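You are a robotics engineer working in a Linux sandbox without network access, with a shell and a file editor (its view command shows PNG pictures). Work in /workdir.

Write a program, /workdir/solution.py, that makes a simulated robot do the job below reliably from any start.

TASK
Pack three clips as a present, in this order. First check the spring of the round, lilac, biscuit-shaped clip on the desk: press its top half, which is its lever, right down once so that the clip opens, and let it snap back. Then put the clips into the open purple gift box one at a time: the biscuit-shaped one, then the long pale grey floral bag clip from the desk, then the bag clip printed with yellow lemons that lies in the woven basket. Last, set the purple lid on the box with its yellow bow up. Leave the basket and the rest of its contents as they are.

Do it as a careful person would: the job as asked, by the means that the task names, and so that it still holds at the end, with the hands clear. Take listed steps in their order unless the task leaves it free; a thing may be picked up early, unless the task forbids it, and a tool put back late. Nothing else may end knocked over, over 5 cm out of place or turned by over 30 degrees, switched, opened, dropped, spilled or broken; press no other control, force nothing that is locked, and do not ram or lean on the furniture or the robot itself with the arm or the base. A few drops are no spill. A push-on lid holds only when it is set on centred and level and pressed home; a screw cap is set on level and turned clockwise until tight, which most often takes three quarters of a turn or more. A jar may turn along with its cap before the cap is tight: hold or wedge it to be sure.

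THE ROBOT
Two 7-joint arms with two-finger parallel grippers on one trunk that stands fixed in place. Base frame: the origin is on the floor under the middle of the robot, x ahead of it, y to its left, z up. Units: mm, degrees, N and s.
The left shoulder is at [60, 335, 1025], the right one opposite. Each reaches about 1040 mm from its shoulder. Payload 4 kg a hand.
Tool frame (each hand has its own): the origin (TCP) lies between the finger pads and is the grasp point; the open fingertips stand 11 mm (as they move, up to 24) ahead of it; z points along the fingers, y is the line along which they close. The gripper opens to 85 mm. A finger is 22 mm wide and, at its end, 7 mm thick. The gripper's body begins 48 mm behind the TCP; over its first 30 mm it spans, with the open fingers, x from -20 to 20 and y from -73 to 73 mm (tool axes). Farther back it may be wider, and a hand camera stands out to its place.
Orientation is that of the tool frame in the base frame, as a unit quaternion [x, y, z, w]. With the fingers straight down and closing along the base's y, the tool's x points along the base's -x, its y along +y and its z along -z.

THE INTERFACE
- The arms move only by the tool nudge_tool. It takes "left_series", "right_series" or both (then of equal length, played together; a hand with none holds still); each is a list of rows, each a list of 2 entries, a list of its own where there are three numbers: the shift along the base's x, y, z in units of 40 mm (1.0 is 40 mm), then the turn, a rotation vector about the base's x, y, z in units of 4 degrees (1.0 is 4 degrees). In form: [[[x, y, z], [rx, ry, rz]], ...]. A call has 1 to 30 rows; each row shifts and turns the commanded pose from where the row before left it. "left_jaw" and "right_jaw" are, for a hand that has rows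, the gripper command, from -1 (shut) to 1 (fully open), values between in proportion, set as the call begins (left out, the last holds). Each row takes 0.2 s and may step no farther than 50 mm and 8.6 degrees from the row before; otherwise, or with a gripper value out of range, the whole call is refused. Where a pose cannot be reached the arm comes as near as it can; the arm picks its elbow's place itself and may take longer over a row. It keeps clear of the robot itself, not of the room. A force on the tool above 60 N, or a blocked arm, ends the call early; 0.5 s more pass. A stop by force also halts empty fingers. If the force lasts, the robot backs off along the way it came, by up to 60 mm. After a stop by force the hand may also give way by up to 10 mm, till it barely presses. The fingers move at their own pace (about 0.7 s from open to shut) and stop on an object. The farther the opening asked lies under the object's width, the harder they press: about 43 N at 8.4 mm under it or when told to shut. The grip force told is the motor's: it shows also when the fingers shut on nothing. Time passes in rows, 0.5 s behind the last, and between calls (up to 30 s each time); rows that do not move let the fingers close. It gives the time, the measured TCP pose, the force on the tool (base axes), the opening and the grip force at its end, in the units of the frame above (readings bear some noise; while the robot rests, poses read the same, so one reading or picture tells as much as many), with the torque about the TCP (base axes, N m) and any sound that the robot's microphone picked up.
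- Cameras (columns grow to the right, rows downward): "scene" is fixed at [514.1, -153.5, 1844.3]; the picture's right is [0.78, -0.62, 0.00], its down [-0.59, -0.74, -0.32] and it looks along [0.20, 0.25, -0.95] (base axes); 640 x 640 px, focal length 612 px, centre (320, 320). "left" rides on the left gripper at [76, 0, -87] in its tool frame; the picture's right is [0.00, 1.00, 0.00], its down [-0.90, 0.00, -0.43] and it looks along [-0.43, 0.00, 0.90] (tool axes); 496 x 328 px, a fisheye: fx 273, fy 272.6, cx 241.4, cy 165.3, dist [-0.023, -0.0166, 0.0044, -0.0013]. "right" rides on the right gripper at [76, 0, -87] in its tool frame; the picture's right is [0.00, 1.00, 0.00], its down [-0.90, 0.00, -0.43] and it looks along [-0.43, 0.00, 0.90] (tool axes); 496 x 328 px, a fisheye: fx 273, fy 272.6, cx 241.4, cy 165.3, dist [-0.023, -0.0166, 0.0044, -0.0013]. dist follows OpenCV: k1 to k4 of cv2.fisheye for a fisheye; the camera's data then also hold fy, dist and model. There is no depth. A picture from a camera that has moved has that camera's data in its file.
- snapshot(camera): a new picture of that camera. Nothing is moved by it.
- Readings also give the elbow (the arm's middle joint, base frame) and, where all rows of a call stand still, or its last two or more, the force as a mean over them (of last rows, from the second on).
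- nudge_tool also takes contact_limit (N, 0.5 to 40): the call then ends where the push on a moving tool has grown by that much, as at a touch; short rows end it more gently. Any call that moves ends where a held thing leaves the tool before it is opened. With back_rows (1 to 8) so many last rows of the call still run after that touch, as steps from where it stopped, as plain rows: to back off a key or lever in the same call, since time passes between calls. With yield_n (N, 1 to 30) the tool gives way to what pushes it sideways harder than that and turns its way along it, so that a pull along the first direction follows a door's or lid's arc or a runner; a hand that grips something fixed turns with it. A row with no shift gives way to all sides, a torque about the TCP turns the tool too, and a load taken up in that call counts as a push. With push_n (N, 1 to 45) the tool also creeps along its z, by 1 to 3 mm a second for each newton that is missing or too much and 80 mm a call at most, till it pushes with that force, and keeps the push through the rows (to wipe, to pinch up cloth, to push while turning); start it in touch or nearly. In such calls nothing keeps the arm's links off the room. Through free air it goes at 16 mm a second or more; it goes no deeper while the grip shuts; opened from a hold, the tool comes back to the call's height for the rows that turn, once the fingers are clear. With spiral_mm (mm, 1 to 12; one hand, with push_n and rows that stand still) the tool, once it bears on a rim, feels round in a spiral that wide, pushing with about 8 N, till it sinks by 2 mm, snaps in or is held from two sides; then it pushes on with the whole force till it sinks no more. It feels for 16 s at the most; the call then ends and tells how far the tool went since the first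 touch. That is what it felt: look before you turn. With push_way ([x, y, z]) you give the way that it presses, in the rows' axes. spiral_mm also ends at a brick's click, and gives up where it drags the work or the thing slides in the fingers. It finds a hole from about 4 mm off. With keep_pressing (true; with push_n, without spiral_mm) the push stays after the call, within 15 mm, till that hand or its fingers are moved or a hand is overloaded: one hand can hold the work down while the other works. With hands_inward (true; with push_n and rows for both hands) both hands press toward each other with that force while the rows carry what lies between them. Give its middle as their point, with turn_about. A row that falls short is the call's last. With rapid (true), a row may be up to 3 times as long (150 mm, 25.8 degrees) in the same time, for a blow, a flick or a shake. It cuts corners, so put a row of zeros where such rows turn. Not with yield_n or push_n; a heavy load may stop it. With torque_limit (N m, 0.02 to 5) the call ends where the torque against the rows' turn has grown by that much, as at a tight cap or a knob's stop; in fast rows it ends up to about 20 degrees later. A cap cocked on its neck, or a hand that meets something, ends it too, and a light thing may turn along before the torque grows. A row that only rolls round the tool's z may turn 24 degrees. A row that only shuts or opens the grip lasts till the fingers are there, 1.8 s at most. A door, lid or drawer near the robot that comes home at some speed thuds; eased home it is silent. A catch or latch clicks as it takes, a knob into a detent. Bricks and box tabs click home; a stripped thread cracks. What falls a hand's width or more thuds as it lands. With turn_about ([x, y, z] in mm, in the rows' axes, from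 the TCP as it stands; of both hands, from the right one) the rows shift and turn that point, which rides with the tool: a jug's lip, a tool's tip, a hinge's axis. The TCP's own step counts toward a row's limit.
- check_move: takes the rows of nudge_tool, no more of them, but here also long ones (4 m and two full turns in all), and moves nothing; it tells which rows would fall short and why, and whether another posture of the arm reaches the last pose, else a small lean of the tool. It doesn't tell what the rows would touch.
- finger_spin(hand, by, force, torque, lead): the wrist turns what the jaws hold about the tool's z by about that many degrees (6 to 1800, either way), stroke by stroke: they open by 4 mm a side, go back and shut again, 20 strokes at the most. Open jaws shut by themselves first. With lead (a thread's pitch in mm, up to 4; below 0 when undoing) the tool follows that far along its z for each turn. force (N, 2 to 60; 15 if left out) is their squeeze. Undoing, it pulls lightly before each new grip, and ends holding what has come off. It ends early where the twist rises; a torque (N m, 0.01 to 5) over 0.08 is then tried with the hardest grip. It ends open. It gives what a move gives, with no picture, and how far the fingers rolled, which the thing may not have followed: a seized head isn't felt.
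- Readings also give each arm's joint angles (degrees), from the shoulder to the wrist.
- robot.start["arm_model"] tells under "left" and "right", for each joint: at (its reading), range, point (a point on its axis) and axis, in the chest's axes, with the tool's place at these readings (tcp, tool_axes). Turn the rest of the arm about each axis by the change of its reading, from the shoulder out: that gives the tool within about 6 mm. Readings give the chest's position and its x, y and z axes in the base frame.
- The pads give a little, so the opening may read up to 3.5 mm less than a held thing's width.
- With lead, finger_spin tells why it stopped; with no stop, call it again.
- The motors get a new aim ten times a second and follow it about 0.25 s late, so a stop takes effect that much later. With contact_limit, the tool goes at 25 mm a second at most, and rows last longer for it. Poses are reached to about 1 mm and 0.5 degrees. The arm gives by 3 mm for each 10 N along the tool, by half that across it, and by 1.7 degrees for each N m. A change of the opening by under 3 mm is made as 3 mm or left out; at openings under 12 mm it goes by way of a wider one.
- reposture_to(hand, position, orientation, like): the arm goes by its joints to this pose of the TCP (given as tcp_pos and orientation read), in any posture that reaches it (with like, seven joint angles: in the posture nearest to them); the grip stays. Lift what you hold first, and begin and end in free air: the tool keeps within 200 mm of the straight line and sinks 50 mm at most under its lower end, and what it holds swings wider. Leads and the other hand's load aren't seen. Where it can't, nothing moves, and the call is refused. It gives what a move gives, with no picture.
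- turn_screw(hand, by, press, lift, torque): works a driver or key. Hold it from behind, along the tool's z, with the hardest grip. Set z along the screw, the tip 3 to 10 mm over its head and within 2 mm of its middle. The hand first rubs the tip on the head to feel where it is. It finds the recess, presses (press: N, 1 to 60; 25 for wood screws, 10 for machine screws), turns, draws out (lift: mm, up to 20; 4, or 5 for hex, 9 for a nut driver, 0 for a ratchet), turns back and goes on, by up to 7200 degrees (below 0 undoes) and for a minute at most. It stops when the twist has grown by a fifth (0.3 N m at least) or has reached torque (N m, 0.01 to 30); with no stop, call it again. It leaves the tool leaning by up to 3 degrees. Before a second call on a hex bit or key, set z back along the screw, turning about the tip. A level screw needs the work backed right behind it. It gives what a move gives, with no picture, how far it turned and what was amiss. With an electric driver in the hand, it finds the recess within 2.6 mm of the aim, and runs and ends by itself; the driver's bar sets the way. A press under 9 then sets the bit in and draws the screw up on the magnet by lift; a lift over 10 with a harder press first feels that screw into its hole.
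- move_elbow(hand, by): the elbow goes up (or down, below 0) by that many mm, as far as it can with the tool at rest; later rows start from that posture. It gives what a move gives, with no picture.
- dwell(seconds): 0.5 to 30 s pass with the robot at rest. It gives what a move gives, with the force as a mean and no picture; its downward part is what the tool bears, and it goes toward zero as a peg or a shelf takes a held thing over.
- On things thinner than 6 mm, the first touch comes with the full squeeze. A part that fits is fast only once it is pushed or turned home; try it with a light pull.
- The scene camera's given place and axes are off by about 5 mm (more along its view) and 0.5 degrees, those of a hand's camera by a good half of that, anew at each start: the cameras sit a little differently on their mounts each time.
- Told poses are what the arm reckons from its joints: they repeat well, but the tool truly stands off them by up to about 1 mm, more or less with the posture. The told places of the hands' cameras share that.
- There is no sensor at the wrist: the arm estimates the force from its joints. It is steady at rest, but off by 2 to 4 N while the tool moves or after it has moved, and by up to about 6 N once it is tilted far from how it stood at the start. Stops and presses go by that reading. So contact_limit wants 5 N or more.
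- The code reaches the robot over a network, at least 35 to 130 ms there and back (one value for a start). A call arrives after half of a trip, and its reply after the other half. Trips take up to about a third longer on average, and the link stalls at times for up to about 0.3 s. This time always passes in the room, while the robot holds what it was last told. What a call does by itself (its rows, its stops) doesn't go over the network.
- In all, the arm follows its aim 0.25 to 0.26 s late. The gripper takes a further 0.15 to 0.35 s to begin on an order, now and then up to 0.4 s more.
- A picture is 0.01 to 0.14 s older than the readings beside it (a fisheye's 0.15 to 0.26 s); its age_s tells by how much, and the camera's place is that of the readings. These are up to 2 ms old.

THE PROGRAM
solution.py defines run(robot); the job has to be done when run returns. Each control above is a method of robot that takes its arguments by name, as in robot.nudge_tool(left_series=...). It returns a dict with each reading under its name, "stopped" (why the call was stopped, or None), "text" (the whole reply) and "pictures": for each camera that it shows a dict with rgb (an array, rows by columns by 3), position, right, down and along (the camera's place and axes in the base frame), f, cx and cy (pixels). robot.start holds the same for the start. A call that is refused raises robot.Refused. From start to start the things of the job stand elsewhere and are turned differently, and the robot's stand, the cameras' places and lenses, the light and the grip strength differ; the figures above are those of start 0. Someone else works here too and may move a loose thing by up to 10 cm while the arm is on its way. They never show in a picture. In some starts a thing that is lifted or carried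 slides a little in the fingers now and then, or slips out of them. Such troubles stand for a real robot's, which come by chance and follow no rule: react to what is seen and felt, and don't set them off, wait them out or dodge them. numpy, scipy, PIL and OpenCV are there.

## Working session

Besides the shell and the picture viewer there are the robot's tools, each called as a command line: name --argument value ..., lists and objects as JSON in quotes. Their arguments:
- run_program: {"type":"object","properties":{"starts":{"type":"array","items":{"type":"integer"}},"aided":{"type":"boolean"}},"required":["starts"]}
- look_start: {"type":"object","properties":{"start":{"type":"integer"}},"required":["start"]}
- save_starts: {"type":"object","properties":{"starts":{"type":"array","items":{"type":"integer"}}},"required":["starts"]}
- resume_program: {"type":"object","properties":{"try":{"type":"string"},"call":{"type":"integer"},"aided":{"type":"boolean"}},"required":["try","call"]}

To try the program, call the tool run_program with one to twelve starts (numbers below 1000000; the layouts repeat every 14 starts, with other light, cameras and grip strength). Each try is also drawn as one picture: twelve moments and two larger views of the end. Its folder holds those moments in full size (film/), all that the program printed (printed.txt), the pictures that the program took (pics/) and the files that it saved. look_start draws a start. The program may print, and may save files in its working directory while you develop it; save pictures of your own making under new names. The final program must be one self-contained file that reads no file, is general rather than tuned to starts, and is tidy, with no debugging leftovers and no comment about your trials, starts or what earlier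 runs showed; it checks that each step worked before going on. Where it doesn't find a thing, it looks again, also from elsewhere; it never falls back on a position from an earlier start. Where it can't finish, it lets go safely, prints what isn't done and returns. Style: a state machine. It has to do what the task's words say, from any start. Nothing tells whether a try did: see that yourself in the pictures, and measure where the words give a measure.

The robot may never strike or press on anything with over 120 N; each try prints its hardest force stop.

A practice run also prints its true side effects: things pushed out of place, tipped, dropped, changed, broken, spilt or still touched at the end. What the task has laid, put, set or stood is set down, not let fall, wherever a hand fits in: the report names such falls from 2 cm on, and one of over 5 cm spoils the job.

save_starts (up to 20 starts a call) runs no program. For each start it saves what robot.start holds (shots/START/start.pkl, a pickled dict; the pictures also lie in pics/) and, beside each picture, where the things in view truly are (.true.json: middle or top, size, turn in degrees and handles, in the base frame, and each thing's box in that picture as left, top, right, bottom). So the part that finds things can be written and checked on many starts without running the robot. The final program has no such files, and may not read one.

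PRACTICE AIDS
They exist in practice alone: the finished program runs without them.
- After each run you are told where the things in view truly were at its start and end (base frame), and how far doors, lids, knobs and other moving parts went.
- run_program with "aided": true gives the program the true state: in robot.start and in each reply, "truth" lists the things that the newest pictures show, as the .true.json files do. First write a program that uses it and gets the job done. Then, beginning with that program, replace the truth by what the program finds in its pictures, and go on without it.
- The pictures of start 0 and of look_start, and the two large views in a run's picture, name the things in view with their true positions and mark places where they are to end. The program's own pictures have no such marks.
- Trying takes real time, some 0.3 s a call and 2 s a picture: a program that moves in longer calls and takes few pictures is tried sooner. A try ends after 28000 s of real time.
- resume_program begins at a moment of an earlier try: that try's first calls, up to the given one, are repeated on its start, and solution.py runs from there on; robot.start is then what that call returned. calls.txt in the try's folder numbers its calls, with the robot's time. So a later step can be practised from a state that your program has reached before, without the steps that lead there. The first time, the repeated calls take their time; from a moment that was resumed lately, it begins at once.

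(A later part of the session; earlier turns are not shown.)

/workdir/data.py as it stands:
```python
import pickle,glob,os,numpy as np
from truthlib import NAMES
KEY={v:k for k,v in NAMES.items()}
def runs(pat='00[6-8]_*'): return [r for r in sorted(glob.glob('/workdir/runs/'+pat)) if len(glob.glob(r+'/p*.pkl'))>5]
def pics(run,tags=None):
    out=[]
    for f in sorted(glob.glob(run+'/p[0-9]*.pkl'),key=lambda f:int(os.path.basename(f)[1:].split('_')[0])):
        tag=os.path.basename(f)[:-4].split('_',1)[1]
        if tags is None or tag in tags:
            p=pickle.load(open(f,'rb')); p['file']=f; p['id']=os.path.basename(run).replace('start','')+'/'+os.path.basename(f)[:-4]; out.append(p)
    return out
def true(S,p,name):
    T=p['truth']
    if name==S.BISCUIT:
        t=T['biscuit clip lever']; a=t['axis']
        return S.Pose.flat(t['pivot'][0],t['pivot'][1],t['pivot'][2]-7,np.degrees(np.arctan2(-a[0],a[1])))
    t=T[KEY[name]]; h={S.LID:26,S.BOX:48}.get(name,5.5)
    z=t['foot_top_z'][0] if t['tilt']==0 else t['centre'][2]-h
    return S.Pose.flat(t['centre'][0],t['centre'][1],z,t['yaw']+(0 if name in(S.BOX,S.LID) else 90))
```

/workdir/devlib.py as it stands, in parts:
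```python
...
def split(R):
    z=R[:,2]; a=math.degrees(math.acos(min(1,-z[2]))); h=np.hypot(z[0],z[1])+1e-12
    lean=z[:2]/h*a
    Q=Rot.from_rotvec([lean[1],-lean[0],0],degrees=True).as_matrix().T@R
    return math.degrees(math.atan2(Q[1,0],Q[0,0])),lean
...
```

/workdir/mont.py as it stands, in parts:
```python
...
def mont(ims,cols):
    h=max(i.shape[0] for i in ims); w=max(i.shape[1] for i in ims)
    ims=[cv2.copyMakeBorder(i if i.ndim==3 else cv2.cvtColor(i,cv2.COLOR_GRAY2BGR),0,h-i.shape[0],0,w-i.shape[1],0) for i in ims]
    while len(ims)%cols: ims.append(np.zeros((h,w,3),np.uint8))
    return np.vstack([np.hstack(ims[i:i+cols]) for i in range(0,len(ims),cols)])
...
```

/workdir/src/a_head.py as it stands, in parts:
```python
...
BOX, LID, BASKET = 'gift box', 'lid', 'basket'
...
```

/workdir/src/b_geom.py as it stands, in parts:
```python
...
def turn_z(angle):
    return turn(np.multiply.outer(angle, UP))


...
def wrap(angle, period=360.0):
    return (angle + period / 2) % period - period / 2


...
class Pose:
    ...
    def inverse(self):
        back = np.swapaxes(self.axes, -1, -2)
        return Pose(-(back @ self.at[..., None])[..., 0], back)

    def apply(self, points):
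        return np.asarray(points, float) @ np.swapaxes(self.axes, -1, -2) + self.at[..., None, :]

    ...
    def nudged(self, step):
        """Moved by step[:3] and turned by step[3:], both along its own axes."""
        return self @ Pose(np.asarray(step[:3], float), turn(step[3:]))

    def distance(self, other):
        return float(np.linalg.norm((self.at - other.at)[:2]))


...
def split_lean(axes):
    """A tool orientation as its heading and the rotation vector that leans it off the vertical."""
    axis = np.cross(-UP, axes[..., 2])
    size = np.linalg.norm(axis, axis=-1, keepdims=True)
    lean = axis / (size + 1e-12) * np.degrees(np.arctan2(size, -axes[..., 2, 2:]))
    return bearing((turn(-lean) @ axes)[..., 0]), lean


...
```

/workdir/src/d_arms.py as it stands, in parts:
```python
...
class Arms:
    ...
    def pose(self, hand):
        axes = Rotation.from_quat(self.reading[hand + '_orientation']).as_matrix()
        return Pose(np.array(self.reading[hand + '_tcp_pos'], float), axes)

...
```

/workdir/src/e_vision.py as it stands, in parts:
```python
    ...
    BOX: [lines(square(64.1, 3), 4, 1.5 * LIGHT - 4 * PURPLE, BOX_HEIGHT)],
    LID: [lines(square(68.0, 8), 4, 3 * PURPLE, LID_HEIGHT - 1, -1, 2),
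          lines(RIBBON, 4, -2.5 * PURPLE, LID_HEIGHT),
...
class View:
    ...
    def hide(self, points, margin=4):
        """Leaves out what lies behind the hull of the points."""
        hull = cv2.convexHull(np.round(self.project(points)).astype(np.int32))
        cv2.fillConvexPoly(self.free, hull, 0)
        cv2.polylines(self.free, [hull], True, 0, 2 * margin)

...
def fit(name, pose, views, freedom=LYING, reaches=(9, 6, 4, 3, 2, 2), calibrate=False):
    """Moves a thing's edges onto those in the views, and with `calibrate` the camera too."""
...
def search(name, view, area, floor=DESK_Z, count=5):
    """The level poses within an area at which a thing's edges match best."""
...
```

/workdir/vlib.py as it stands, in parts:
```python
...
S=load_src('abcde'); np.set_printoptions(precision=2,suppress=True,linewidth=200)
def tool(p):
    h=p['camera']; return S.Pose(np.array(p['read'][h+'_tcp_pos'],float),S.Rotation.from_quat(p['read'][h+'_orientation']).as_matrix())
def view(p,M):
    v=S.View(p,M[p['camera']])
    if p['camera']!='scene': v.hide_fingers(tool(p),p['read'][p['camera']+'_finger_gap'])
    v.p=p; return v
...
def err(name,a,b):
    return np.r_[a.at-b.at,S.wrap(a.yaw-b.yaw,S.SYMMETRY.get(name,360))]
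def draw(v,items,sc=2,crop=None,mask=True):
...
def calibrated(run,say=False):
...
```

View /workdir/tmp/cap.png

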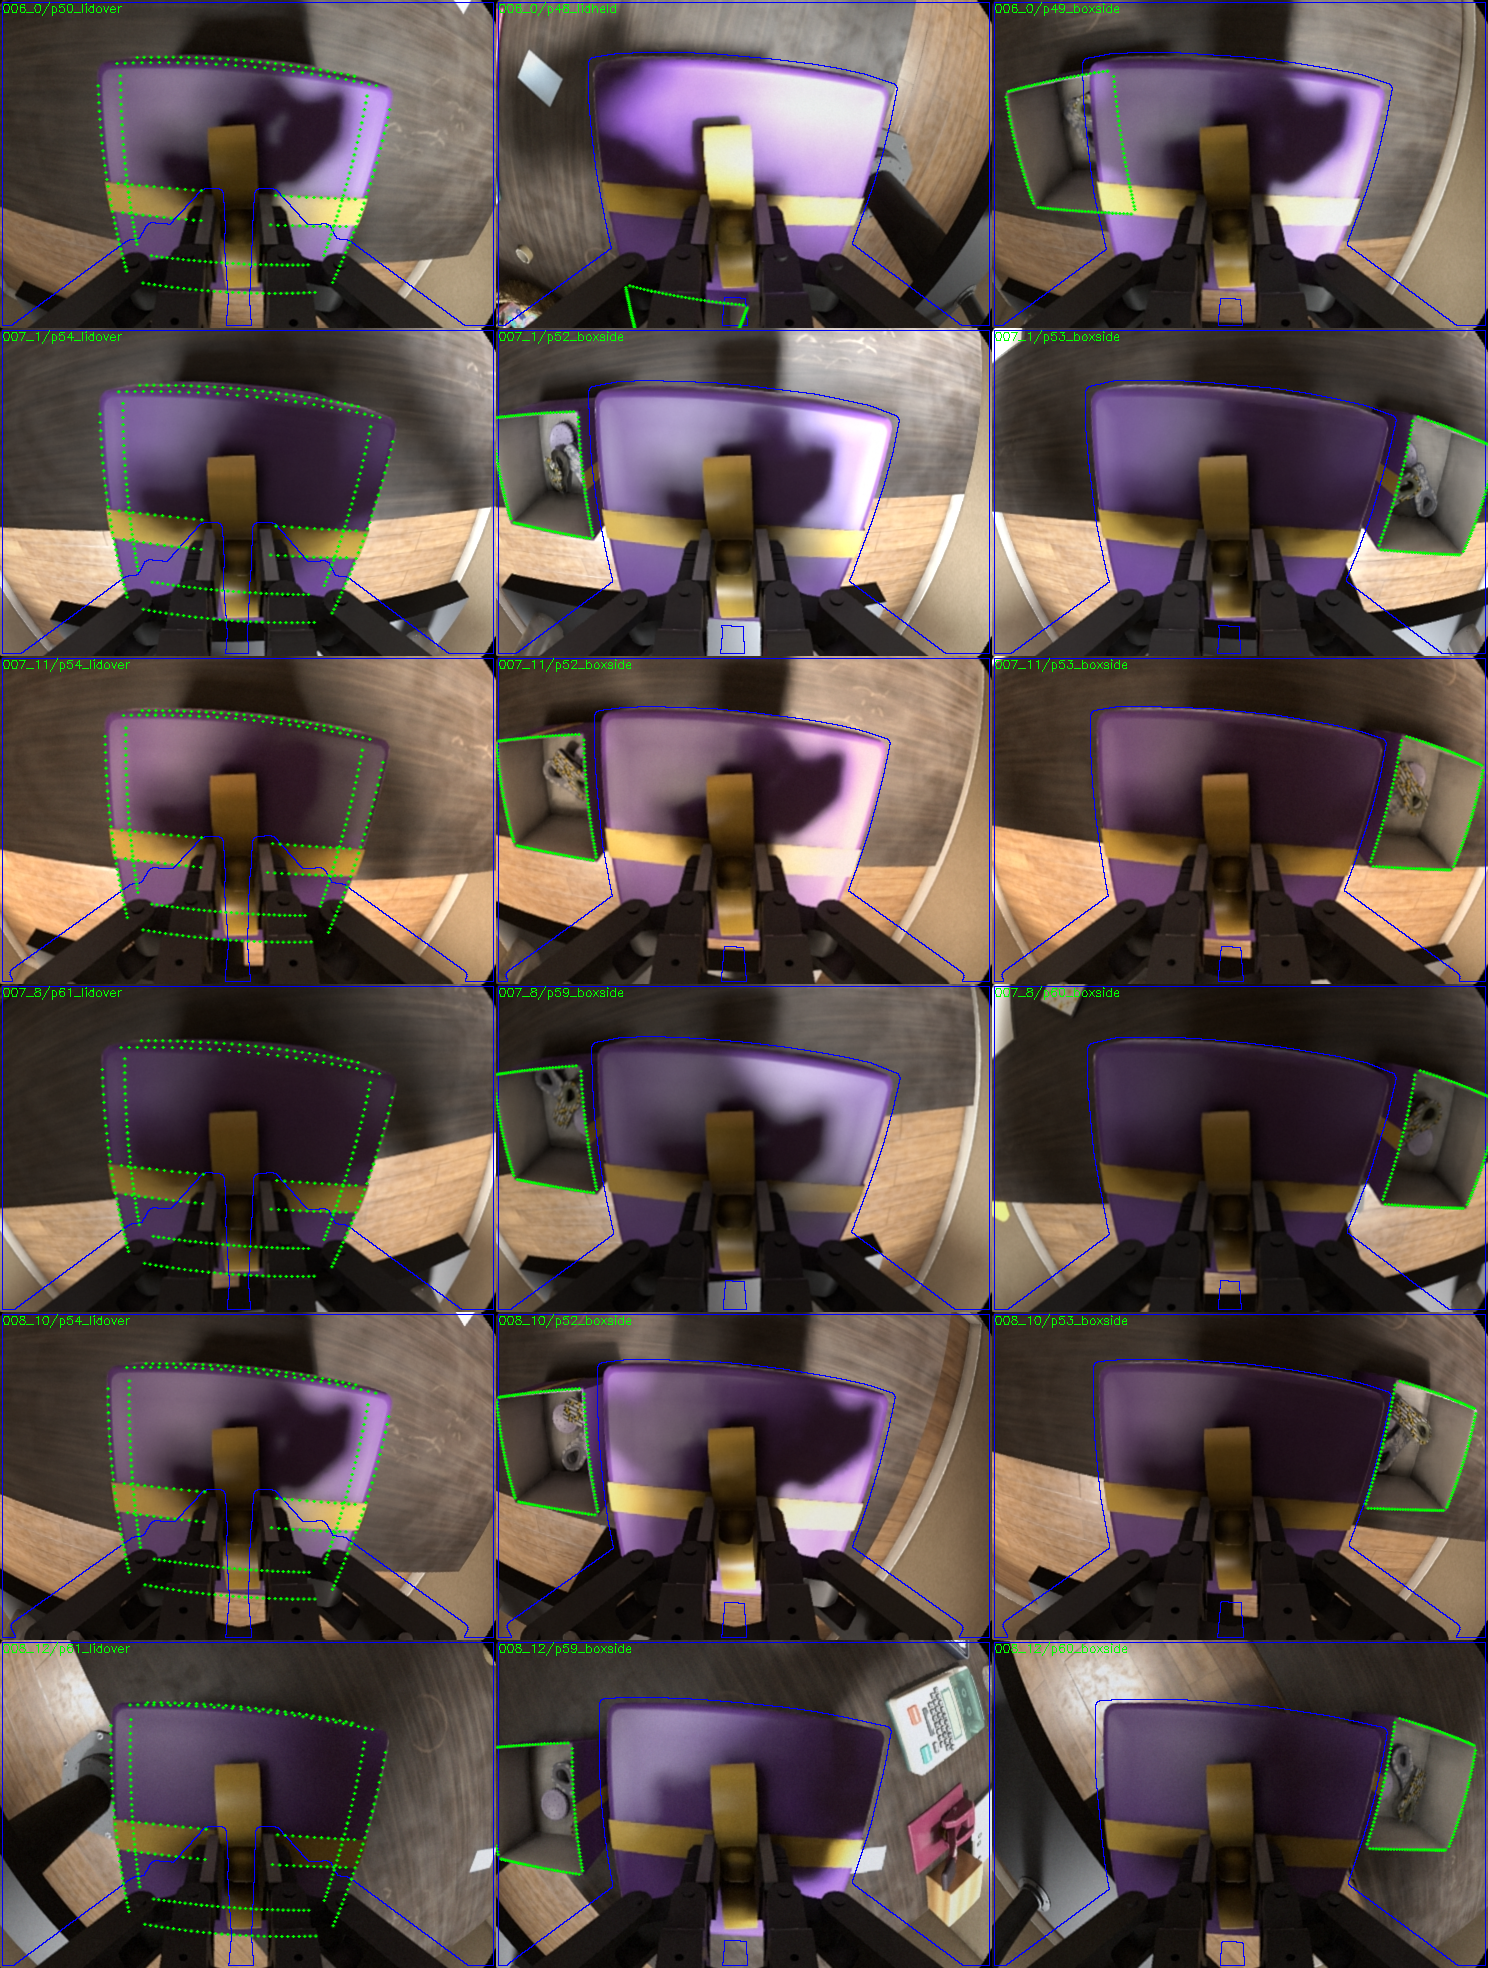

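```bash
cd /workdir && cat > t_cap2.py <<'E'
from vlib import *
R={}
def rec(key,p,name,pose):
    T=p['truth'][KEY[name]]; c=pose.apply([0,0,26 if name==S.LID else 48])[0]-T['centre']
    h=S.split_lean(tool(p).axes)[0]
    R.setdefault((key,p['camera']),[]).append(np.r_[c,(c@S.turn_z(h))[:2],(c@S.turn_z(T['yaw']))[:2],S.wrap(pose.yaw-T['yaw'],90)])
for r in runs()[1:]:
    P=pics(r); M=calibrated(r)
    for p in P:
        tag=p['tag']; v=view(p,M)
        if tag in('box',) or tag.endswith('packed'): rec(tag if tag=='box' else 'packed',p,S.BOX,S.fit(S.BOX,true(S,p,S.BOX),[v]).pose)
        if tag in('lid','lidnear','liddown'): rec(tag,p,S.LID,S.fit(S.LID,true(S,p,S.LID),[v],reaches=(5,4,3,2,2)).pose)
        if tag in('lidover','lidon','capped','lidheld'): rec(tag,p,S.LID,S.fit(S.LID,true(S,p,S.LID),[v],freedom=(6,6,4,3,3,6),reaches=(12,9,6,4,3,2,2)).pose)
print('base xyz | hand fwd,left | thing xy | yaw')
for k in sorted(R): A=np.array(R[k]); print(str(k).ljust(22),len(A),np.median(A,0),A.std(0))
E
python t_cap2.py
```

```text
base xyz | hand fwd,left | thing xy | yaw
('box', 'left')        45 [ 0.17  0.15  0.01  0.1   0.11  0.16  0.11 -0.06] [0.47 0.71 0.26 0.66 0.6  0.6  0.62 0.3 ]
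('box', 'right')       59 [-0.21 -0.02  0.   -0.14  0.03 -0.03  0.22 -0.18] [0.98 0.82 0.16 1.08 0.68 0.95 0.85 0.35]
('capped', 'right')    13 [-0.43  0.7   2.94 -0.21  0.6  -0.83  0.37 -0.19] [0.81 0.77 0.38 0.93 0.68 0.67 0.74 0.38]
('lid', 'right')       14 [-0.17  0.76  0.54  0.19  0.85 -0.32 -0.04  0.02] [1.12 0.84 0.14 1.05 0.92 1.04 1.14 0.27]
('liddown', 'right')   14 [-0.18  0.34  0.17  0.28  0.45 -0.23  0.03 -0.06] [0.82 0.75 0.12 0.96 0.68 0.95 0.87 0.28]
('lidheld', 'right')   14 [ 0.39  0.51  1.46  0.72  0.29 -0.44 -0.05  0.13] [0.96 0.95 0.53 1.04 0.93 1.03 1.05 0.53]
('lidnear', 'right')   14 [-0.19  0.31  0.18  0.03  0.34 -0.05 -0.18 -0.15] [0.77 0.79 0.15 0.94 0.72 0.93 0.93 0.25]
('lidon', 'right')     21 [-0.16  0.7   0.39  0.24  0.75 -0.74  0.35  0.11] [0.79 0.73 0.62 0.84 0.75 0.71 1.02 0.52]
('lidover', 'right')   21 [-0.15  0.84  0.85  0.05  0.77 -0.37  0.35  0.13] [0.83 0.66 0.7  0.89 0.65 0.83 0.96 0.41]
('packed', 'left')     27 [ 0.    0.11 -0.04 -0.02  0.01  0.36 -0.16 -0.18] [0.64 0.81 0.5  0.76 0.7  0.76 0.68 0.28]
('packed', 'right')    12 [-0.05  0.32 -0.06  0.03  0.56 -0.12  0.6  -0.17] [0.82 0.63 0.42 0.75 0.71 0.73 0.64 0.32]
```

```bash
cd /workdir && sed -i 's/square(68.0, 8)/square(68.5, 8)/' src/e_vision.py && cat > t_held.py <<'E'
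from vlib import *
ims=[]
for r in runs()[1:]:
    P=pics(r); M=calibrated(r)
    for name in S.CLIPS:
        tag=name.split()[0]
        for k,p in enumerate(P):
            if p['tag']!=tag+'down' or P[k+1]['tag']!=tag+'held': continue
            held=tool(p).inverse()@true(S,p,name); line=''
            for q in P[k+1:k+4]:
                if not q['tag'].startswith(tag): break
                v=view(q,M); g=tool(q)@held; t=q['truth'][KEY[name]]
                F=[S.fit(name,g.nudged([19,0,0,0,0,a]).nudged([-19,0,0,0,0,0]),[v],freedom=(5,3,2,3,5,8) if name!=S.BISCUIT else (4,4,2,2,2,.1),reaches=(12,9,6,4,3,2,2)) for a in ((-10,0,10) if name!=S.BISCUIT else (0,))]
                f=max(F,key=lambda f:f.score); c=f.pose.apply([0,0,5.5])[0]
                line+=' | %s %.2f/%.2f e%s y%.0f t%.0f/%d'%(q['tag'][-4:],f.score,f.seen,(c-t['centre']).round(),S.wrap(f.pose.yaw-true(S,q,name).yaw),f.pose.tilt,t['tilt'])
                if q['tag'].endswith('box'):
                    v.hide(f.pose.apply([(x,y,z) for x in ((-22,22) if name==S.BISCUIT else (-39,39)) for y in(-20,20) for z in(0,18)]))
                    b=S.fit(S.BOX,true(S,q,S.BOX),[v]); line+=' BOX %.2f/%.2f %s'%(b.score,b.seen,err(S.BOX,b.pose,true(S,q,S.BOX))[[0,1,3]].round())
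            print(r[-3:],tag[:4],line.replace('. ',' ').replace('.]',']'))
E
python t_held.py
```

```text
rt1 bisc  | held 0.85/0.62 e[-1 -1  4] y0 t1/0 | rbox 0.49/0.66 e[ 1 -2  1] y-0 t0/0 BOX 0.56/0.66 [ 1 -1 -0] | nbox 0.40/0.66 e[-2 -2  1] y-0 t1/0 BOX 0.85/0.48 [ 2 -1 -1]
rt1 grey  | held 0.57/0.70 e[ 7 -3 -0] y-16 t9/2 | rbox 0.43/0.70 e[ 1 -4 -1] y-10 t2/7 BOX 0.69/0.38 [ 1 -1 -0] | nbox 0.53/0.84 e[ 1 -0  0] y-2 t9/7 BOX 0.87/0.50 [ 0 -0 -0]
rt1 lemo  | held 0.69/0.74 e[ 2 -1  4] y-0 t3/2 | rbox 0.62/0.77 e[ 1 -1  2] y-0 t1/0 BOX 0.79/0.66 [ 1 -0 -0] | nbox 0.62/0.77 e[ 1 -1  2] y0 t0/1 BOX 0.86/0.49 [ 0 -1 -1]
t11 bisc  | held 0.88/0.62 e[-3  0  5] y1 t8/4 | rbox 0.60/0.62 e[-0  0  3] y0 t6/8 BOX 0.63/0.65 [-1  1 -1] | nbox 0.54/0.62 e[-1  0  2] y0 t6/8 BOX 0.88/0.50 [-1 -1 -1]
t11 grey  | held 0.56/0.77 e[-1  0  4] y-0 t5/4 | rbox 0.45/0.78 e[-1  0  2] y-1 t8/8 BOX 0.71/0.49 [-0  1 -1] | nbox 0.52/0.78 e[1 1 2] y-1 t10/8 BOX 0.79/0.46 [ 0  0 -1]
t11 lemo  | held 0.70/0.77 e[ 0 -0  3] y1 t4/3 | rbox 0.54/0.76 e[-1  1  1] y-0 t2/2 BOX 0.67/0.56 [-1  1 -0] | nbox 0.34/0.71 e[-4  0  0] y3 t1/7 BOX 0.85/0.52 [-1  2 -1]
rt8 bisc  | held 0.54/0.66 e[ 1 -0  3] y-0 t1/0 | rbox 0.51/0.66 e[1 0 2] y0 t0/0 BOX 0.80/0.65 [1 0 0] | nbox 0.78/0.64 e[0 1 2] y0 t0/0 BOX 0.83/0.48 [0 1 0]
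rt8 grey  | held 0.67/0.85 e[ 1 -1  2] y1 t6/1 | rbox 0.52/0.83 e[2 1 4] y-3 t16/14 BOX 0.69/0.39 [ 1  0 -0] | nbox 0.44/0.83 e[2 1 3] y-1 t9/14 BOX 0.88/0.50 [ 1 -0  0]
rt8 lemo  | held 0.72/0.79 e[1 1 3] y0 t4/3 | rbox 0.53/0.82 e[0 0 0] y-0 t3/2 BOX 0.85/0.55 [1 0 0] | nbox 0.55/0.82 e[ 1 -0  1] y-0 t2/1 BOX 0.89/0.51 [ 1 -0  0]
t10 bisc  | held 0.49/0.66 e[  1   1 130] y1 t0/0 | rbox 0.38/0.66 e[ -37 -189  139] y0 t7/0 BOX 0.73/0.62 [0 0 0] | nbox 0.53/0.68 e[ -37 -190    8] y1 t7/0 BOX 0.84/0.48 [1 1 0]
t10 grey  | held 0.49/0.62 e[-1  3  2] y-10 t1/0 | rbox 0.30/0.60 e[-4 -3  2] y-14 t12/8 BOX 0.74/0.52 [-1  0  0] | nbox 0.50/0.74 e[-0 -0 -1] y3 t9/8 BOX 0.92/0.47 [-0  1  0]
t10 lemo  | held 0.69/0.75 e[ 0 -0  2] y0 t2/1 | rbox 0.55/0.77 e[0 0 1] y1 t7/7 BOX 0.67/0.52 [1 0 0] | nbox 0.58/0.77 e[-0 -0  1] y-0 t7/8 BOX 0.88/0.47 [0 0 0]
t12 bisc  | held 0.67/0.68 e[  0  -0 129] y-0 t3/0 | rbox 0.68/0.66 e[-155  -50  136] y-0 t10/0 BOX 0.77/0.66 [-0  0 -0] | nbox 0.12/0.51 e[-158  -51  114] y-1 t9/0 BOX 0.85/0.53 [-1  0 -0]
t12 grey  | held 0.49/0.78 e[-1  2  4] y0 t3/0 | rbox 0.24/0.79 e[-0  1  3] y6 t18/17 BOX 0.65/0.61 [-1  2 -0] | nbox 0.35/0.79 e[-0  1 -0] y5 t18/17 BOX 0.75/0.37 [-1  1 -0]
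t12 lemo  | held 0.73/0.75 e[ 1 -1  3] y1 t2/1 | rbox 0.59/0.76 e[-2  1  2] y-0 t6/8 BOX 0.83/0.53 [-1  1 -0] | nbox 0.56/0.76 e[-1  1  1] y0 t7/8 BOX 0.91/0.50 [-1  1 -0]
t13 bisc  | held 0.58/0.66 e[ 0 -2  3] y0 t0/0
rt2 bisc  | held 0.46/0.64 e[-0 -0  3] y0 t1/1 | rbox 0.46/0.68 e[-1  1 -2] y0 t1/0 BOX 0.72/0.69 [-0  0  0] | nbox 0.49/0.72 e[-0  4 -5] y0 t3/1 BOX 0.91/0.35 [-0 -0  0]
rt2 grey  | held 0.63/0.84 e[-1  0  2] y-0 t3/3 | rbox 0.49/0.83 e[-0 -1  1] y3 t9/14 BOX 0.65/0.60 [-0 -0  0] | nbox 0.49/0.83 e[-0 -3  0] y0 t28/14 BOX 0.76/0.51 [-0  0  0]
rt2 lemo  | held 0.70/0.74 e[0 1 3] y0 t5/4 | rbox 0.59/0.77 e[-0  1  2] y0 t1/1 BOX 0.82/0.54 [0 1 0] | nbox 0.62/0.73 e[1 0 3] y-0 t2/1 BOX 0.92/0.52 [0 0 0]
t28 bisc  | held 0.89/0.66 e[-0 -1  1] y-0 t0/0 | rbox 0.64/0.68 e[ 0 -0  1] y-0 t7/7 BOX 0.75/0.62 [ 0  0 -0] | nbox 0.56/0.68 e[1 0 1] y-0 t6/7 BOX 0.91/0.44 [ 0 -0 -0]
t28 grey  | held 0.45/0.79 e[-1  1  1] y1 t4/2 | rbox 0.52/0.83 e[-2  1 -3] y6 t19/16 BOX 0.62/0.62 [-1  1  0] | nbox 0.49/0.80 e[-0  1  1] y1 t20/16 BOX 0.78/0.35 [-1 -0  1]
t28 lemo  | held 0.71/0.77 e[0 0 3] y0 t2/0 | rbox 0.58/0.77 e[-1 -1  2] y1 t10/11 BOX 0.73/0.48 [ 0  0 -0] | nbox 0.56/0.77 e[-0 -0  2] y1 t10/11 BOX 0.91/0.40 [-0 -0 -0]
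t29 bisc  | held 0.90/0.62 e[-1 -1  4] y0 t1/1 | rbox 0.37/0.66 e[0 0 2] y-0 t0/0 BOX 0.83/0.68 [-0 -1 -0] | nbox 0.66/0.68 e[ 2  1 -1] y-0 t3/0 BOX 0.85/0.45 [-1 -0 -0]
t29 grey  | held 0.61/0.70 e[ 6 -2 -1] y-17 t9/2 | rbox 0.44/0.69 e[-1  3  3] y-8 t8/7 BOX 0.85/0.40 [ 0 -1 -0] | nbox 0.45/0.83 e[ 1  1 -0] y3 t2/8 BOX 0.91/0.50 [-0 -0 -0]
t29 lemo  | held 0.71/0.71 e[ 1 -0  3] y0 t2/2 | rbox 0.61/0.72 e[ 0 -0  2] y0 t1/0 BOX 0.82/0.66 [ 0 -1 -0] | nbox 0.61/0.73 e[-1 -1  1] y-0 t1/1 BOX 0.84/0.49 [-0 -1 -0]
rt3 bisc  | held 0.50/0.62 e[-1  0  3] y0 t2/1 | rbox 0.40/0.66 e[-2  1  2] y0 t1/0 BOX 0.77/0.68 [-2  1 -0] | nbox 0.51/0.64 e[-2  1  2] y0 t2/0 BOX 0.61/0.30 [-0  1 -0]
rt3 grey  | held 0.62/0.79 e[0 1 5] y0 t4/2 | rbox 0.48/0.70 e[-2  3  4] y-8 t1/1 BOX 0.80/0.33 [-0  1 -0] | nbox 0.45/0.84 e[-0  1  0] y2 t0/0 BOX 0.79/0.50 [-0  1 -0]
rt3 lemo  | held 0.69/0.77 e[1 1 2] y-0 t4/2 | rbox 0.61/0.77 e[-1  1  1] y3 t17/16 BOX 0.85/0.56 [ 0  1 -0] | nbox 0.63/0.76 e[-1  1  1] y3 t17/16 BOX 0.90/0.42 [-0  1 -0]
rt4 bisc  | held 0.86/0.64 e[-1 -1  4] y0 t2/0 | rbox 0.42/0.66 e[1 2 1] y-0 t0/0 BOX 0.80/0.65 [ 1  2 -0] | nbox 0.42/0.66 e[-0  2  2] y-0 t0/0 BOX 0.87/0.44 [-0  1 -0]
rt4 grey  | held 0.39/0.77 e[-0  1  2] y1 t3/0 | rbox 0.31/0.81 e[-3  0  1] y3 t14/16 BOX 0.86/0.68 [ 0  0 -0] | nbox 0.52/0.78 e[ 1 -0  3] y2 t15/16 BOX 0.85/0.31 [-0  0 -0]
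rt4 lemo  | held 0.67/0.80 e[1 2 3] y0 t2/1 | rbox 0.59/0.80 e[-0  2  1] y1 t10/10 BOX 0.83/0.52 [-0  2 -0] | nbox 0.52/0.77 e[-0  2  0] y1 t10/10 BOX 0.93/0.52 [-0  2 -0]
rt5 bisc  | held 0.58/0.64 e[ 2 -1  3] y-0 t1/1 | rbox 0.44/0.64 e[ 1 -1  2] y0 t0/0 BOX 0.78/0.69 [ 1 -1 -0] | nbox 0.62/0.64 e[ 2 -1  3] y-0 t1/0 BOX 0.90/0.41 [ 1 -1 -0]
rt5 grey  | held 0.57/0.78 e[ 1 -0  2] y-1 t1/0 | rbox 0.47/0.78 e[ 1 -1  2] y-1 t7/8 BOX 0.80/0.48 [ 1 -0 -0] | nbox 0.49/0.78 e[2 0 1] y1 t9/8 BOX 0.82/0.44 [ 1 -0 -0]
rt5 lemo  | held 0.71/0.76 e[1 0 3] y1 t2/1 | rbox 0.58/0.77 e[ 0 -1  1] y0 t9/9 BOX 0.80/0.56 [ 0 -1 -0] | nbox 0.54/0.77 e[ 0 -1  2] y-0 t8/9 BOX 0.86/0.39 [-0 -1 -0]
rt6 bisc  | held 0.53/0.66 e[  2   1 130] y-0 t0/0 | rbox 0.56/0.66 e[  33 -239  136] y0 t7/0 BOX 0.65/0.65 [ 0 -0 -0] | nbox 0.68/0.66 e[  32 -240    8] y0 t7/0 BOX 0.89/0.49 [ 0  0 -0]
rt6 grey  | held 0.69/0.88 e[1 1 2] y-0 t8/3 | rbox 0.56/0.84 e[-0 -2  3] y3 t15/14 BOX 0.67/0.39 [-1 -1 -0] | nbox 0.63/0.85 e[ 1 -2  1] y1 t13/13 BOX 0.84/0.51 [ 0 -0 -0]
rt6 lemo  | held 0.72/0.76 e[ 1 -0  2] y1 t1/1 | rbox 0.61/0.76 e[-0 -1  1] y1 t9/9 BOX 0.79/0.47 [-0  0  0] | nbox 0.64/0.76 e[ 0 -0  0] y1 t10/10 BOX 0.94/0.46 [-0 -0 -0]
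rt7 bisc  | held 0.88/0.66 e[-1  0  1] y-0 t0/0 | rbox 0.56/0.68 e[ 0 -1  2] y0 t7/7 BOX 0.74/0.65 [-0 -1  0] | nbox 0.61/0.66 e[ 1 -2  2] y0 t7/7 BOX 0.86/0.50 [-0 -2  0]
rt7 grey  | held 0.76/0.78 e[1 1 2] y0 t1/0 | rbox 0.60/0.78 e[-1 -0  3] y-2 t11/11 BOX 0.76/0.55 [-1  1 -0] | nbox 0.67/0.78 e[-0  0  3] y-3 t11/10 BOX 0.91/0.48 [-1  0 -0]
rt7 lemo  | held 0.69/0.85 e[1 0 3] y1 t4/3 | rbox 0.49/0.85 e[0 0 1] y-0 t10/11 BOX 0.71/0.58 [-1 -1  0] | nbox 0.47/0.85 e[-0  0  1] y-1 t10/11 BOX 0.83/0.47 [-1 -1  0]
rt9 bisc  | held 0.71/0.64 e[-2  0  4] y0 t1/1
```

```bash
cd /workdir && for r in runs/007_* runs/008_*; do echo "== $r"; grep -E "in hand (shut|lifted|overbox|inbox|side|over) " $r/printed.txt | awk '{k=$4; printf "%s%s:%s", (k!=p?"\n  " k " ":" | "), $3, substr($0,index($0,"[")); p=k}' | sed -e 's/ z \[[^]]*\] True//g' -e 's/ z \[[^]]*\] False/ (stale)/g' -e 's/  */ /g' -e 's/yaw /y/g' -e 's/tilt /t/g' | cut -c1-230; echo; done | grep -v '^$'; grep -h -A12 "^PRESS" runs/008_start{2,5,7}/printed.txt | cut -c1-150 | head -60
```

```text
== runs/007_start1
 biscuit shut:[-0.2 0. 23.5] y179.6 t0 | lifted:[-0.3 -0.1 23.6] y179.3 t0 | overbox:[-0.7 -0.7 23.5] y179.7 t0 | inbox:[ 0.2 -0.7 23.9] y179.8 t0
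 grey shut:[-8.6 -0.5 20.9] y-0.8 t0 | lifted:[-9.5 -0.4 21.3] y-0.8 t2 | overbox:[-8.5 0.4 21.7] y-1.1 t7 | inbox:[-8.2 0.6 21.5] y-1.2 t7
 lemon shut:[-21.1 3.9 18.8] y15.9 t0 | lifted:[-21.1 3.6 19.3] y15.9 t2 | overbox:[-20.9 4.3 18.4] y15.2 t0 | inbox:[-21.2 4. 19. ] y14.3 t1
 lid shut:[ 0.9 -0.2 31.5] y175.1 t0 | lifted:[ 0.4 -0.3 31.4] y175.1 t1 | side:[ 1.4 0.4 31.3] y174.8 t1 | over:[ 0.9 0.2 31.5] y174.9 t0 | over:[ 1. 0.5 30.9] y174.7 t1
== runs/007_start11
 biscuit shut:[-1.9 -0.1 22.8] y0.2 t0 | lifted:[-1.9 0.1 22.6] y-0.1 t4 | overbox:[-0.4 -0.4 22.5] y-0.0 t8 | inbox:[-0.2 -0.6 22.4] y-0.0 t8
 grey shut:[-18.8 0.4 16.1] y0.1 t0 | lifted:[-19.3 0.2 16.4] y1.5 t4 | overbox:[-20.2 0.8 16.6] y1.6 t8 | inbox:[-20. 0.3 16.3] y1.3 t8
 lemon shut:[-19.9 5.9 20. ] y11.6 t0 | lifted:[-20.1 4.8 20.7] y10.9 t3 | overbox:[-21.3 4. 19.8] y11.8 t2 | inbox:[-22.9 3.3 18.2] y9.2 t7
 lid shut:[-0.3 1.4 31.3] y-6.3 t0 | lifted:[-0.2 0.6 31.7] y-5.6 t1 | side:[ 0.7 0.9 31.6] y-6.2 t0 | over:[ 0.4 0.7 31.5] y-5.3 t0 | over:[ 0. -0.1 31.5] y-5.2 t1 | over:[ 0.7 0.5 32.1] y-5.2 t1
== runs/007_start6
== runs/007_start8
 biscuit shut:[-37.3 71.6 12.8] y6.7 t0 | shut:[-2.5 0.5 22.9] y-0.3 t0 | lifted:[-2.3 0. 23.4] y0.3 t0 | overbox:[-1.9 0. 22.8] y0.2 t0 | inbox:[-2.7 0.1 23. ] y0.1 t0
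 grey shut:[ 3.8 0.4 30.1] y0.1 t0 | lifted:[ 3.2 0.6 31.3] y0.2 t1 | overbox:[ 3.4 -0.8 31.5] y-0.0 t14 | inbox:[ 3.4 -0.6 30.9] y-0.0 t14
 lemon shut:[-20.8 5. 19.9] y10.1 t0 | lifted:[-20.4 5.2 20.6] y9.1 t3 | overbox:[-20. 4.2 20.3] y9.9 t2 | inbox:[-20.2 4.7 20.4] y9.9 t1
 lid shut:[ 0.4 0.4 31.3] y-6.0 t0 | lifted:[ 0.8 -0.6 30.8] y-6.0 t1 | side:[ 1.2 -0.2 31. ] y-5.9 t1 | over:[ 0.3 -0.1 30.7] y-5.7 t0 | over:[ 1. -0.4 30.9] y-5.8 t0 | over:[ 0.7 0.4 30.3] y-4.9 t1
== runs/008_start10
 biscuit shut:[-3.8 0.7 23.3] y-0.5 t0 (stale) | lifted:[-57.7 1.1 139.7] y-0.5 t0 (stale) | overbox:[117.9 -86.4 207.6] y-0.4 t0 (stale) | inbox:[158.1 -88.1 84.1] y-0.7 t0 (stale)
 grey shut:[-18.8 -1. 16.8] y-5.1 t0 | lifted:[-18.7 -1.6 17.5] y-5.1 t0 | overbox:[-18.6 -2.3 16.9] y-3.8 t8 | inbox:[-18.6 -1.8 16.7] y-4.4 t8
 lemon shut:[-23. 6.1 18.6] y15.7 t0 | lifted:[-22.8 5.7 18. ] y15.9 t1 | overbox:[-23.3 5.8 18.4] y16.6 t7 | inbox:[-22.8 5.9 18.3] y17.0 t8
 lid shut:[-0.4 -0.3 30.7] y-6.0 t0 | lifted:[-0.1 0.3 30.6] y-5.0 t0 | side:[ 0. 0.3 30.9] y-5.2 t0 | over:[ 0.8 1.1 30.7] y-5.0 t1 | over:[-0.5 0.7 30.8] y-4.1 t2
== runs/008_start12
 biscuit shut:[-3. -1.1 24.4] y-45.0 t0 (stale) | lifted:[-58.4 6.7 139.2] y-44.3 t0 (stale) | overbox:[-195.6 26. 110. ] y-44.1 t0 (stale) | inbox:[-190.6 22.4 87.4] y-44.1 t0 (stale)
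 grey shut:[17.8 0.8 26.7] y-177.9 t0 | lifted:[18.1 0.6 27.1] y-178.4 t0 | overbox:[16.3 -0.5 27.6] y-178.8 t17 | inbox:[16. -0.8 27.7] y-178.9 t17
 lemon shut:[-23.9 6.4 18.3] y16.0 t0 | lifted:[-23.5 4.6 18.8] y11.5 t1 | overbox:[-24.5 4.5 18.8] y12.7 t8 | inbox:[-23.7 4.7 18.3] y12.8 t8
 lid shut:[-0.3 1.1 30.9] y174.9 t0 | lifted:[-0.6 1.9 30.8] y174.8 t3 | shut:[-1.9 2.2 31.9] y174.2 t0 | lifted:[-2.3 1.5 32.1] y174.8 t1 | side:[-3.5 1.4 32.1] y174.1 t7 | over:[-3.3 1. 31.9] y174.4 t1
== runs/008_start13
 biscuit shut:[-2.1 0.2 23.2] y-0.3 t0 | lifted:[-2. -0.2 22.9] y-0.3 t0
== runs/008_start2
 biscuit shut:[-0.7 1.1 22.5] y150.1 t0 | lifted:[-0.5 0.9 22.9] y150.0 t1 | overbox:[ 0.7 0.1 22.5] y149.8 t0 | inbox:[ 0.7 0.3 22.9] y149.9 t1
 grey shut:[16.1 -5.7 33.2] y-163.1 t0 | lifted:[15.3 -5.1 33.7] y-163.1 t3 | overbox:[15.9 -5.4 34. ] y-164.3 t14 | inbox:[16.4 -4.8 33.7] y-164.0 t14
 lemon shut:[-22.3 6.1 17.6] y14.1 t0 | lifted:[-22.5 6.1 17.5] y13.8 t4 | overbox:[-21.9 5.6 17.6] y13.9 t1 | inbox:[-22.6 6. 18.4] y14.0 t1
 lid shut:[-1.8 1.1 31.3] y-5.2 t0 | lifted:[-2.7 1.1 31.5] y-4.6 t2 | side:[-2.6 0.7 31.7] y-5.1 t10 | over:[-2.9 0.7 31.2] y-5.5 t0
== runs/008_start28
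 biscuit shut:[-4.3 -0.4 23.6] y0.4 t0 | lifted:[-3.5 0. 23.4] y0.3 t0 | overbox:[-3.6 -0. 23.6] y0.3 t7 | inbox:[-3.8 0.9 23.3] y0.2 t7
 grey shut:[18.1 1.4 28.6] y-179.0 t0 | lifted:[17.7 0.9 28.3] y-178.9 t2 | overbox:[18.4 1.3 29.1] y-178.6 t16 | inbox:[17.8 0.9 29. ] y-178.4 t16
 lemon shut:[-22.2 6.6 18.2] y16.4 t0 | lifted:[-22.4 6. 19.1] y15.8 t0 | overbox:[-22.4 5.9 18.5] y18.4 t11 | inbox:[-21.8 6. 18.4] y18.3 t11
 lid shut:[-0.4 0.5 31.5] y-5.0 t0 | lifted:[-0. 0.5 31.5] y-6.0 t0 | side:[-1.6 1.6 31.7] y-5.9 t0 | over:[-1.1 1.2 32.1] y-5.7 t0 | over:[-0.9 1.8 31.3] y-6.9 t1
== runs/008_start29
 biscuit shut:[ 0.6 -0.4 23.5] y-179.7 t0 | lifted:[-0.5 -0.2 23.9] y-179.8 t1 | overbox:[-0.2 -0.5 23.6] y-179.7 t0 | inbox:[-0.5 0.1 23.5] y-179.3 t0
 grey shut:[-7.6 -0.3 21.1] y-1.4 t0 | lifted:[-8.2 -0.1 22.1] y-0.5 t2 | overbox:[-8.4 -0.5 21.5] y-0.8 t7 | inbox:[-8.6 -0.3 21. ] y-1.1 t8
 lemon shut:[-21.3 5.4 18.7] y18.4 t0 | lifted:[-21.5 5.1 19. ] y17.9 t2 | overbox:[-20.5 5.5 19.3] y17.6 t0 | inbox:[-20.5 4.6 18.8] y17.1 t1
 lid shut:[-0.8 0.9 31.3] y175.2 t0 | lifted:[-0.5 0.4 31.5] y175.1 t1 | side:[-1.3 0.4 31.4] y174.6 t1 | over:[-0.7 0.1 30.9] y175.2 t1
== runs/008_start3
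 biscuit shut:[-3. 0.5 21.6] y-0.4 t0 | lifted:[-2.6 0.9 21.7] y-0.7 t1 | overbox:[-1.8 -0.7 20.9] y-0.4 t0 | inbox:[-1.2 -0.9 21.1] y-0.3 t0
 grey shut:[-7.1 0.2 20.2] y-0.0 t0 | lifted:[-8. 0.7 20.2] y-0.0 t2 | overbox:[-7.8 0.1 20.9] y0.2 t1 | inbox:[-7.7 0.2 20.4] y0.2 t0
 lemon shut:[-20.6 5.4 19. ] y17.1 t1 | lifted:[-20.6 5.6 19.1] y17.7 t2 | overbox:[-19.9 5.1 18.8] y14.8 t16 | inbox:[-20.5 4.9 18.8] y14.8 t16
 lid shut:[ 0.4 0.6 31.4] y-5.3 t0 | lifted:[-0. -0.1 31.1] y-5.8 t0 | side:[ 0.4 0.3 31. ] y-5.2 t1 | over:[-0.3 0.1 31. ] y-5.8 t1
== runs/008_start4
 biscuit shut:[-0.8 -0.4 23.1] y-180.0 t0 | lifted:[-1.1 -0.4 23.3] y180.0 t0 | overbox:[-0.9 -0. 23.3] y-179.8 t0 | inbox:[-0.7 0. 23.3] y-179.8 t0
 grey shut:[ 5. 0.5 24. ] y178.9 t0 | lifted:[ 5.2 0.8 24.6] y178.9 t0 | overbox:[ 5.9 0.8 24.7] y179.2 t16 | inbox:[ 5.4 0.6 24.3] y179.2 t16
 lemon shut:[-21.1 5.4 19.2] y12.7 t0 | lifted:[-21.4 5.5 19.1] y12.7 t1 | overbox:[-21.1 5.7 19. ] y10.6 t10 | inbox:[-21.7 5.6 18.7] y10.4 t10
 lid shut:[ 0.1 -0.2 30.3] y-5.9 t0 | lifted:[-0.3 -0. 30.2] y-5.9 t1 | side:[-1.1 0.6 30.2] y-5.1 t8 | over:[-0.3 0.3 30.1] y-5.9 t1 | over:[-1.3 -0.4 30. ] y-4.8 t4
== runs/008_start5
 biscuit shut:[-2.4 0.9 22.8] y0.1 t0 | lifted:[-2.7 0.4 23. ] y-0.0 t1 | overbox:[-2.5 -0.1 22.9] y-0.4 t0 | inbox:[-2.6 0.7 22.9] y-0.0 t0
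 grey shut:[-18.6 -0.6 16.2] y-0.1 t0 | lifted:[-18.9 -0.3 16.7] y0.2 t0 | overbox:[-18.2 -0.8 17. ] y1.3 t8 | inbox:[-18.1 -0.7 15.9] y1.2 t8
 lemon shut:[-21.3 5. 19.8] y15.6 t0 | lifted:[-20.7 6. 20.3] y15.7 t1 | overbox:[-20. 5.8 20.2] y17.1 t9 | inbox:[-20.2 6.5 19.9] y17.1 t9
 lid shut:[-0.2 -1.1 31.3] y175.3 t0 | lifted:[-0.5 -0.5 32. ] y174.8 t3 | side:[ 0.2 -1.4 30.9] y175.0 t1 | over:[-0.2 -0.5 30.5] y175.0 t1
== runs/008_start6
 biscuit shut:[-4.2 0.8 24.4] y0.0 t0 (stale) | lifted:[-58.4 -1.2 139.7] y0.0 t0 (stale) | overbox:[172.4 84.5 222.2] y-0.0 t0 (stale) | inbox:[210.9 85.1 102.3] y0.0 t0 (stale)
 grey shut:[ 5.4 0.6 31.9] y-4.6 t0 | lifted:[ 5.1 0.5 32.7] y-6.4 t3 | overbox:[ 3.9 1.6 32.9] y-4.6 t14 | inbox:[ 4.1 1.3 32.2] y-5.3 t13
 lemon shut:[-23.9 7. 18. ] y16.7 t0 | lifted:[-23.5 6. 18.6] y15.1 t1 | overbox:[-23.8 6.1 19.2] y17.9 t9 | inbox:[-23.2 6.3 18.3] y17.7 t10
 lid shut:[-0.1 0.1 31.5] y175.0 t0 | lifted:[-0. -0.8 30.4] y174.5 t1 | side:[ 0.6 -0.6 31.1] y174.7 t1 | over:[ 0.3 -0.3 31.4] y174.8 t1
== runs/008_start7
 biscuit shut:[-3.1 -0.2 24.2] y0.1 t0 | lifted:[-2.9 0.6 23.9] y0.4 t0 | overbox:[-4.2 0.2 23.8] y-0.3 t7 | inbox:[-4.5 0.1 24.4] y0.2 t7
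 grey shut:[-71.3 81.7 -1.8] y9.1 t0 | shut:[-19. 0.7 18.5] y1.5 t0 | lifted:[-19.8 1. 18.4] y1.0 t0 | overbox:[-19.3 0.9 19.7] y2.3 t11 | inbox:[-19.9 0.8 18.9] y2.8 t10
 lemon shut:[-19.1 0.8 20. ] y-0.1 t1 | lifted:[-19.4 0.5 19.7] y-0.9 t3 | overbox:[-18.5 0.9 20.2] y0.0 t11 | inbox:[-19. 0.4 19.8] y0.3 t11
 lid shut:[-0.1 -0.2 31. ] y-4.9 t0 | lifted:[-0.2 -0.1 30.9] y-5.9 t1 | side:[ 1.2 0.5 31.2] y-5.2 t1 | over:[ 0.9 -0. 31.2] y-5.3 t1
== runs/008_start9
 biscuit shut:[-1.9 0.1 23. ] y0.1 t0 | lifted:[-2.3 -0.2 23.4] y-0.4 t1
PRESS left [696.   96.1 793.7] tail 176.56636963754949
    52.2 l n28 [695.4, 96.4, 914.2] h-94 l0 F[-0.1, 0.6, -0.8] g0.0/18.2 q[31, 19, 89, 68]  
    57.3 l n4 [695.5, 96.3, 807.8] h-94 l0 F[-1.6, 0.1, -1.2] g0.0/18.3 q[43, 20, 74, 65] CL 
    58.6 l n3 [696.0, 95.6, 795.0] h-93 l0 F[-2.5, -0.1, 1.8] g0.0/18.5 q[44, 20, 72, 65]  ['heard: thud']
  z over end 1.3 12.4
    59.7 l n3 [696.3, 95.4, 793.7] h-93 l0 F[-3.0, 0.4, 4.6] g0.0/17.8 q[44, 20, 72, 65]  
  z over end -0.0 16.0
    60.9 l n3 [697.1, 95.0, 793.6] h-93 l1 F[-3.0, 0.6, 8.1] g0.0/17.6 q[44, 20, 72, 65]  
  z over end -0.1 16.0
    61.9 l n2 [695.3, 96.3, 825.9] h-94 l0 F[-1.3, 1.2, -1.5] g0.0/17.8 q[42, 20, 76, 65]  
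    63.2 l n3 [695.6, 96.5, 914.9] h-94 l0 F[-1.8, 0.1, -0.8] g0.0/17.9 q[32, 19, 88, 67]  
    64.8 l n4 [713.2, 145.4, 896.9] h-90 l15 F[-1.1, 0.7, -1.9] g85.0/0.1 q[43, 12, 77, 72]  
PICK biscuit clip left [709.7  92.8 786.5] rel -150 lean [ -0. -15.   0.] gap 54 cost 3.3
--
PRESS left [695.4 157.9 793.7] tail -46.613538932881184
    50.7 l n11 [695.3, 158.6, 914.7] h43 l0 F[1.1, 2.0, 0.1] g0.0/16.2 q[42, -7, 83, -55]  
    55.9 l n4 [695.6, 157.6, 807.7] h43 l0 F[1.1, 2.1, 0.4] g0.0/15.9 q[51, -8, 69, -55] CL 
    57.3 l n3 [696.2, 157.5, 794.6] h43 l0 F[1.1, 0.5, 4.7] g0.0/16.0 q[52, -8, 67, -54]  
  z over end 0.9 14.5
    58.5 l n3 [696.4, 157.6, 793.8] h43 l1 F[0.8, 0.9, 7.6] g0.0/16.2 q[52, -8, 67, -54]  ['heard: thud']
  z over end 0.1 16.0
    59.8 l n3 [697.1, 157.4, 793.8] h43 l1 F[0.4, 0.9, 11.2] g0.0/16.6 q[52, -8, 67, -54]  
  z over end 0.1 16.0
    60.9 l n2 [696.0, 157.8, 825.9] h43 l0 F[0.6, 1.5, 1.0] g0.0/15.9 q[51, -8, 70, -55]  
    62.4 l n3 [695.5, 158.2, 915.8] h44 l0 F[0.4, 1.0, 0.2] g0.0/15.9 q[42, -7, 83, -55]  
    64.0 l n4 [644.3, 135.6, 895.5] h45 l15 F[0.1, 0.9, 1.5] g85.1/0.1 q[69, 3, 61, -69]  
PICK biscuit clip left [676.7 175.5 786.5] rel 0 lean [ -0. -15.   0.] gap 54 cost 1.5
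--
PRESS left [483.  157.6 793.7] tail 102.77873318840604
    53.7 l n30 [485.4, 159.9, 915.0] h-121 l4 F[-2.4, -0.4, 0.4] g0.0/21.2 q[98, 9, 54, 92]  
    55.7 l n7 [484.6, 156.8, 915.5] h-167 l0 F[-1.9, 1.3, -1.7] g0.0/21.3 q[94, 18, 59, 128]  
    60.8 l n4 [482.6, 157.8, 807.4] h-167 l0 F[-2.8, -1.1, -0.2] g0.0/21.0 q[102, 25, 43, 123] CL 
    62.1 l n3 [483.6, 158.0, 793.5] h-167 l0 F[-1.8, 0.0, 5.7] g0.0/20.6 q[103, 26, 41, 122]  ['heard: thud']
  z over end -0.2 16.0
    63.3 l n3 [484.2, 157.6, 793.3] h-167 l0 F[-2.8, 1.0, 10.0] g0.0/21.0 q[103, 26, 41, 122]  
  z over end -0.4 16.0
    64.3 l n2 [483.2, 158.0, 828.5] h-167 l0 F[-2.3, 0.3, -1.6] g0.0/20.7 q[101, 24, 46, 124]  
    65.6 l n3 [482.7, 157.6, 915.4] h-167 l0 F[-1.6, -0.4, -1.9] g0.0/21.6 q[95, 18, 59, 129]  
    67.3 l n5 [532.8, 164.7, 895.8] h-150 l15 F[-1.7, 0.8, -0.1] g84.8/0.1 q[76, 9, 73, 126]  
PICK biscuit clip left [489.7 131.3 787. ] rel 0 lean [  0. -25.   0.] gap 54 cost 0.5
    75.9 l n30 [494.5, 135.5, 914.8] h79 l22 F[-1.0, -0.1, 1.2] g54.0/0.1 q[76, -9, 80, -97]  
```

```bash
cd /workdir && cat > t_in.py <<'E'
from vlib import *
ims=[]
for r in runs():
    P=pics(r); M=calibrated(r)
    for p in P:
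        if not p['tag'].endswith('packed'): continue
        v=view(p,M); b=S.fit(S.BOX,true(S,p,S.BOX),[v]).pose; line=''; items=[]
        for name in S.CLIPS:
            t=true(S,p,name); inside=t.distance(b)<60
            C=S.search(name,v,[(b.at[0]-55,b.at[0]+55),(b.at[1]-55,b.at[1]+55)],768,4)
            F=[S.fit(name,c.pose,[v],freedom=(30,30,6,8,8,30) if name!=S.BISCUIT else (30,30,4,.1,.1,.1),reaches=(5,4,3,2,2)) for c in C]
            f=max(F,key=lambda f:f.score)
            line+=' | %s %s %.2f d%3.0f y%4.0f'%(name[:4],'IN ' if inside else '-- ',f.score,f.pose.distance(t),S.wrap(f.pose.yaw-t.yaw))
            if p['tag'].startswith(name.split()[0]): items.append((name,f.pose,(0,255,0)))
        print(p['id'].ljust(25),line); ims.append(draw(v,items,2,(b.at,62),mask=False))
cv2.imwrite('tmp/in.png',mont(ims,9))
E
python t_in.py
```

```text
Traceback (most recent call last):
  File "/workdir/t_in.py", line 12, in <module>
    f=max(F,key=lambda f:f.score)
ValueError: max() iterable argument is empty
```

View /workdir/tmp/in.png

```text
The path /workdir/tmp/in.png does not exist. Please provide a valid path.
```

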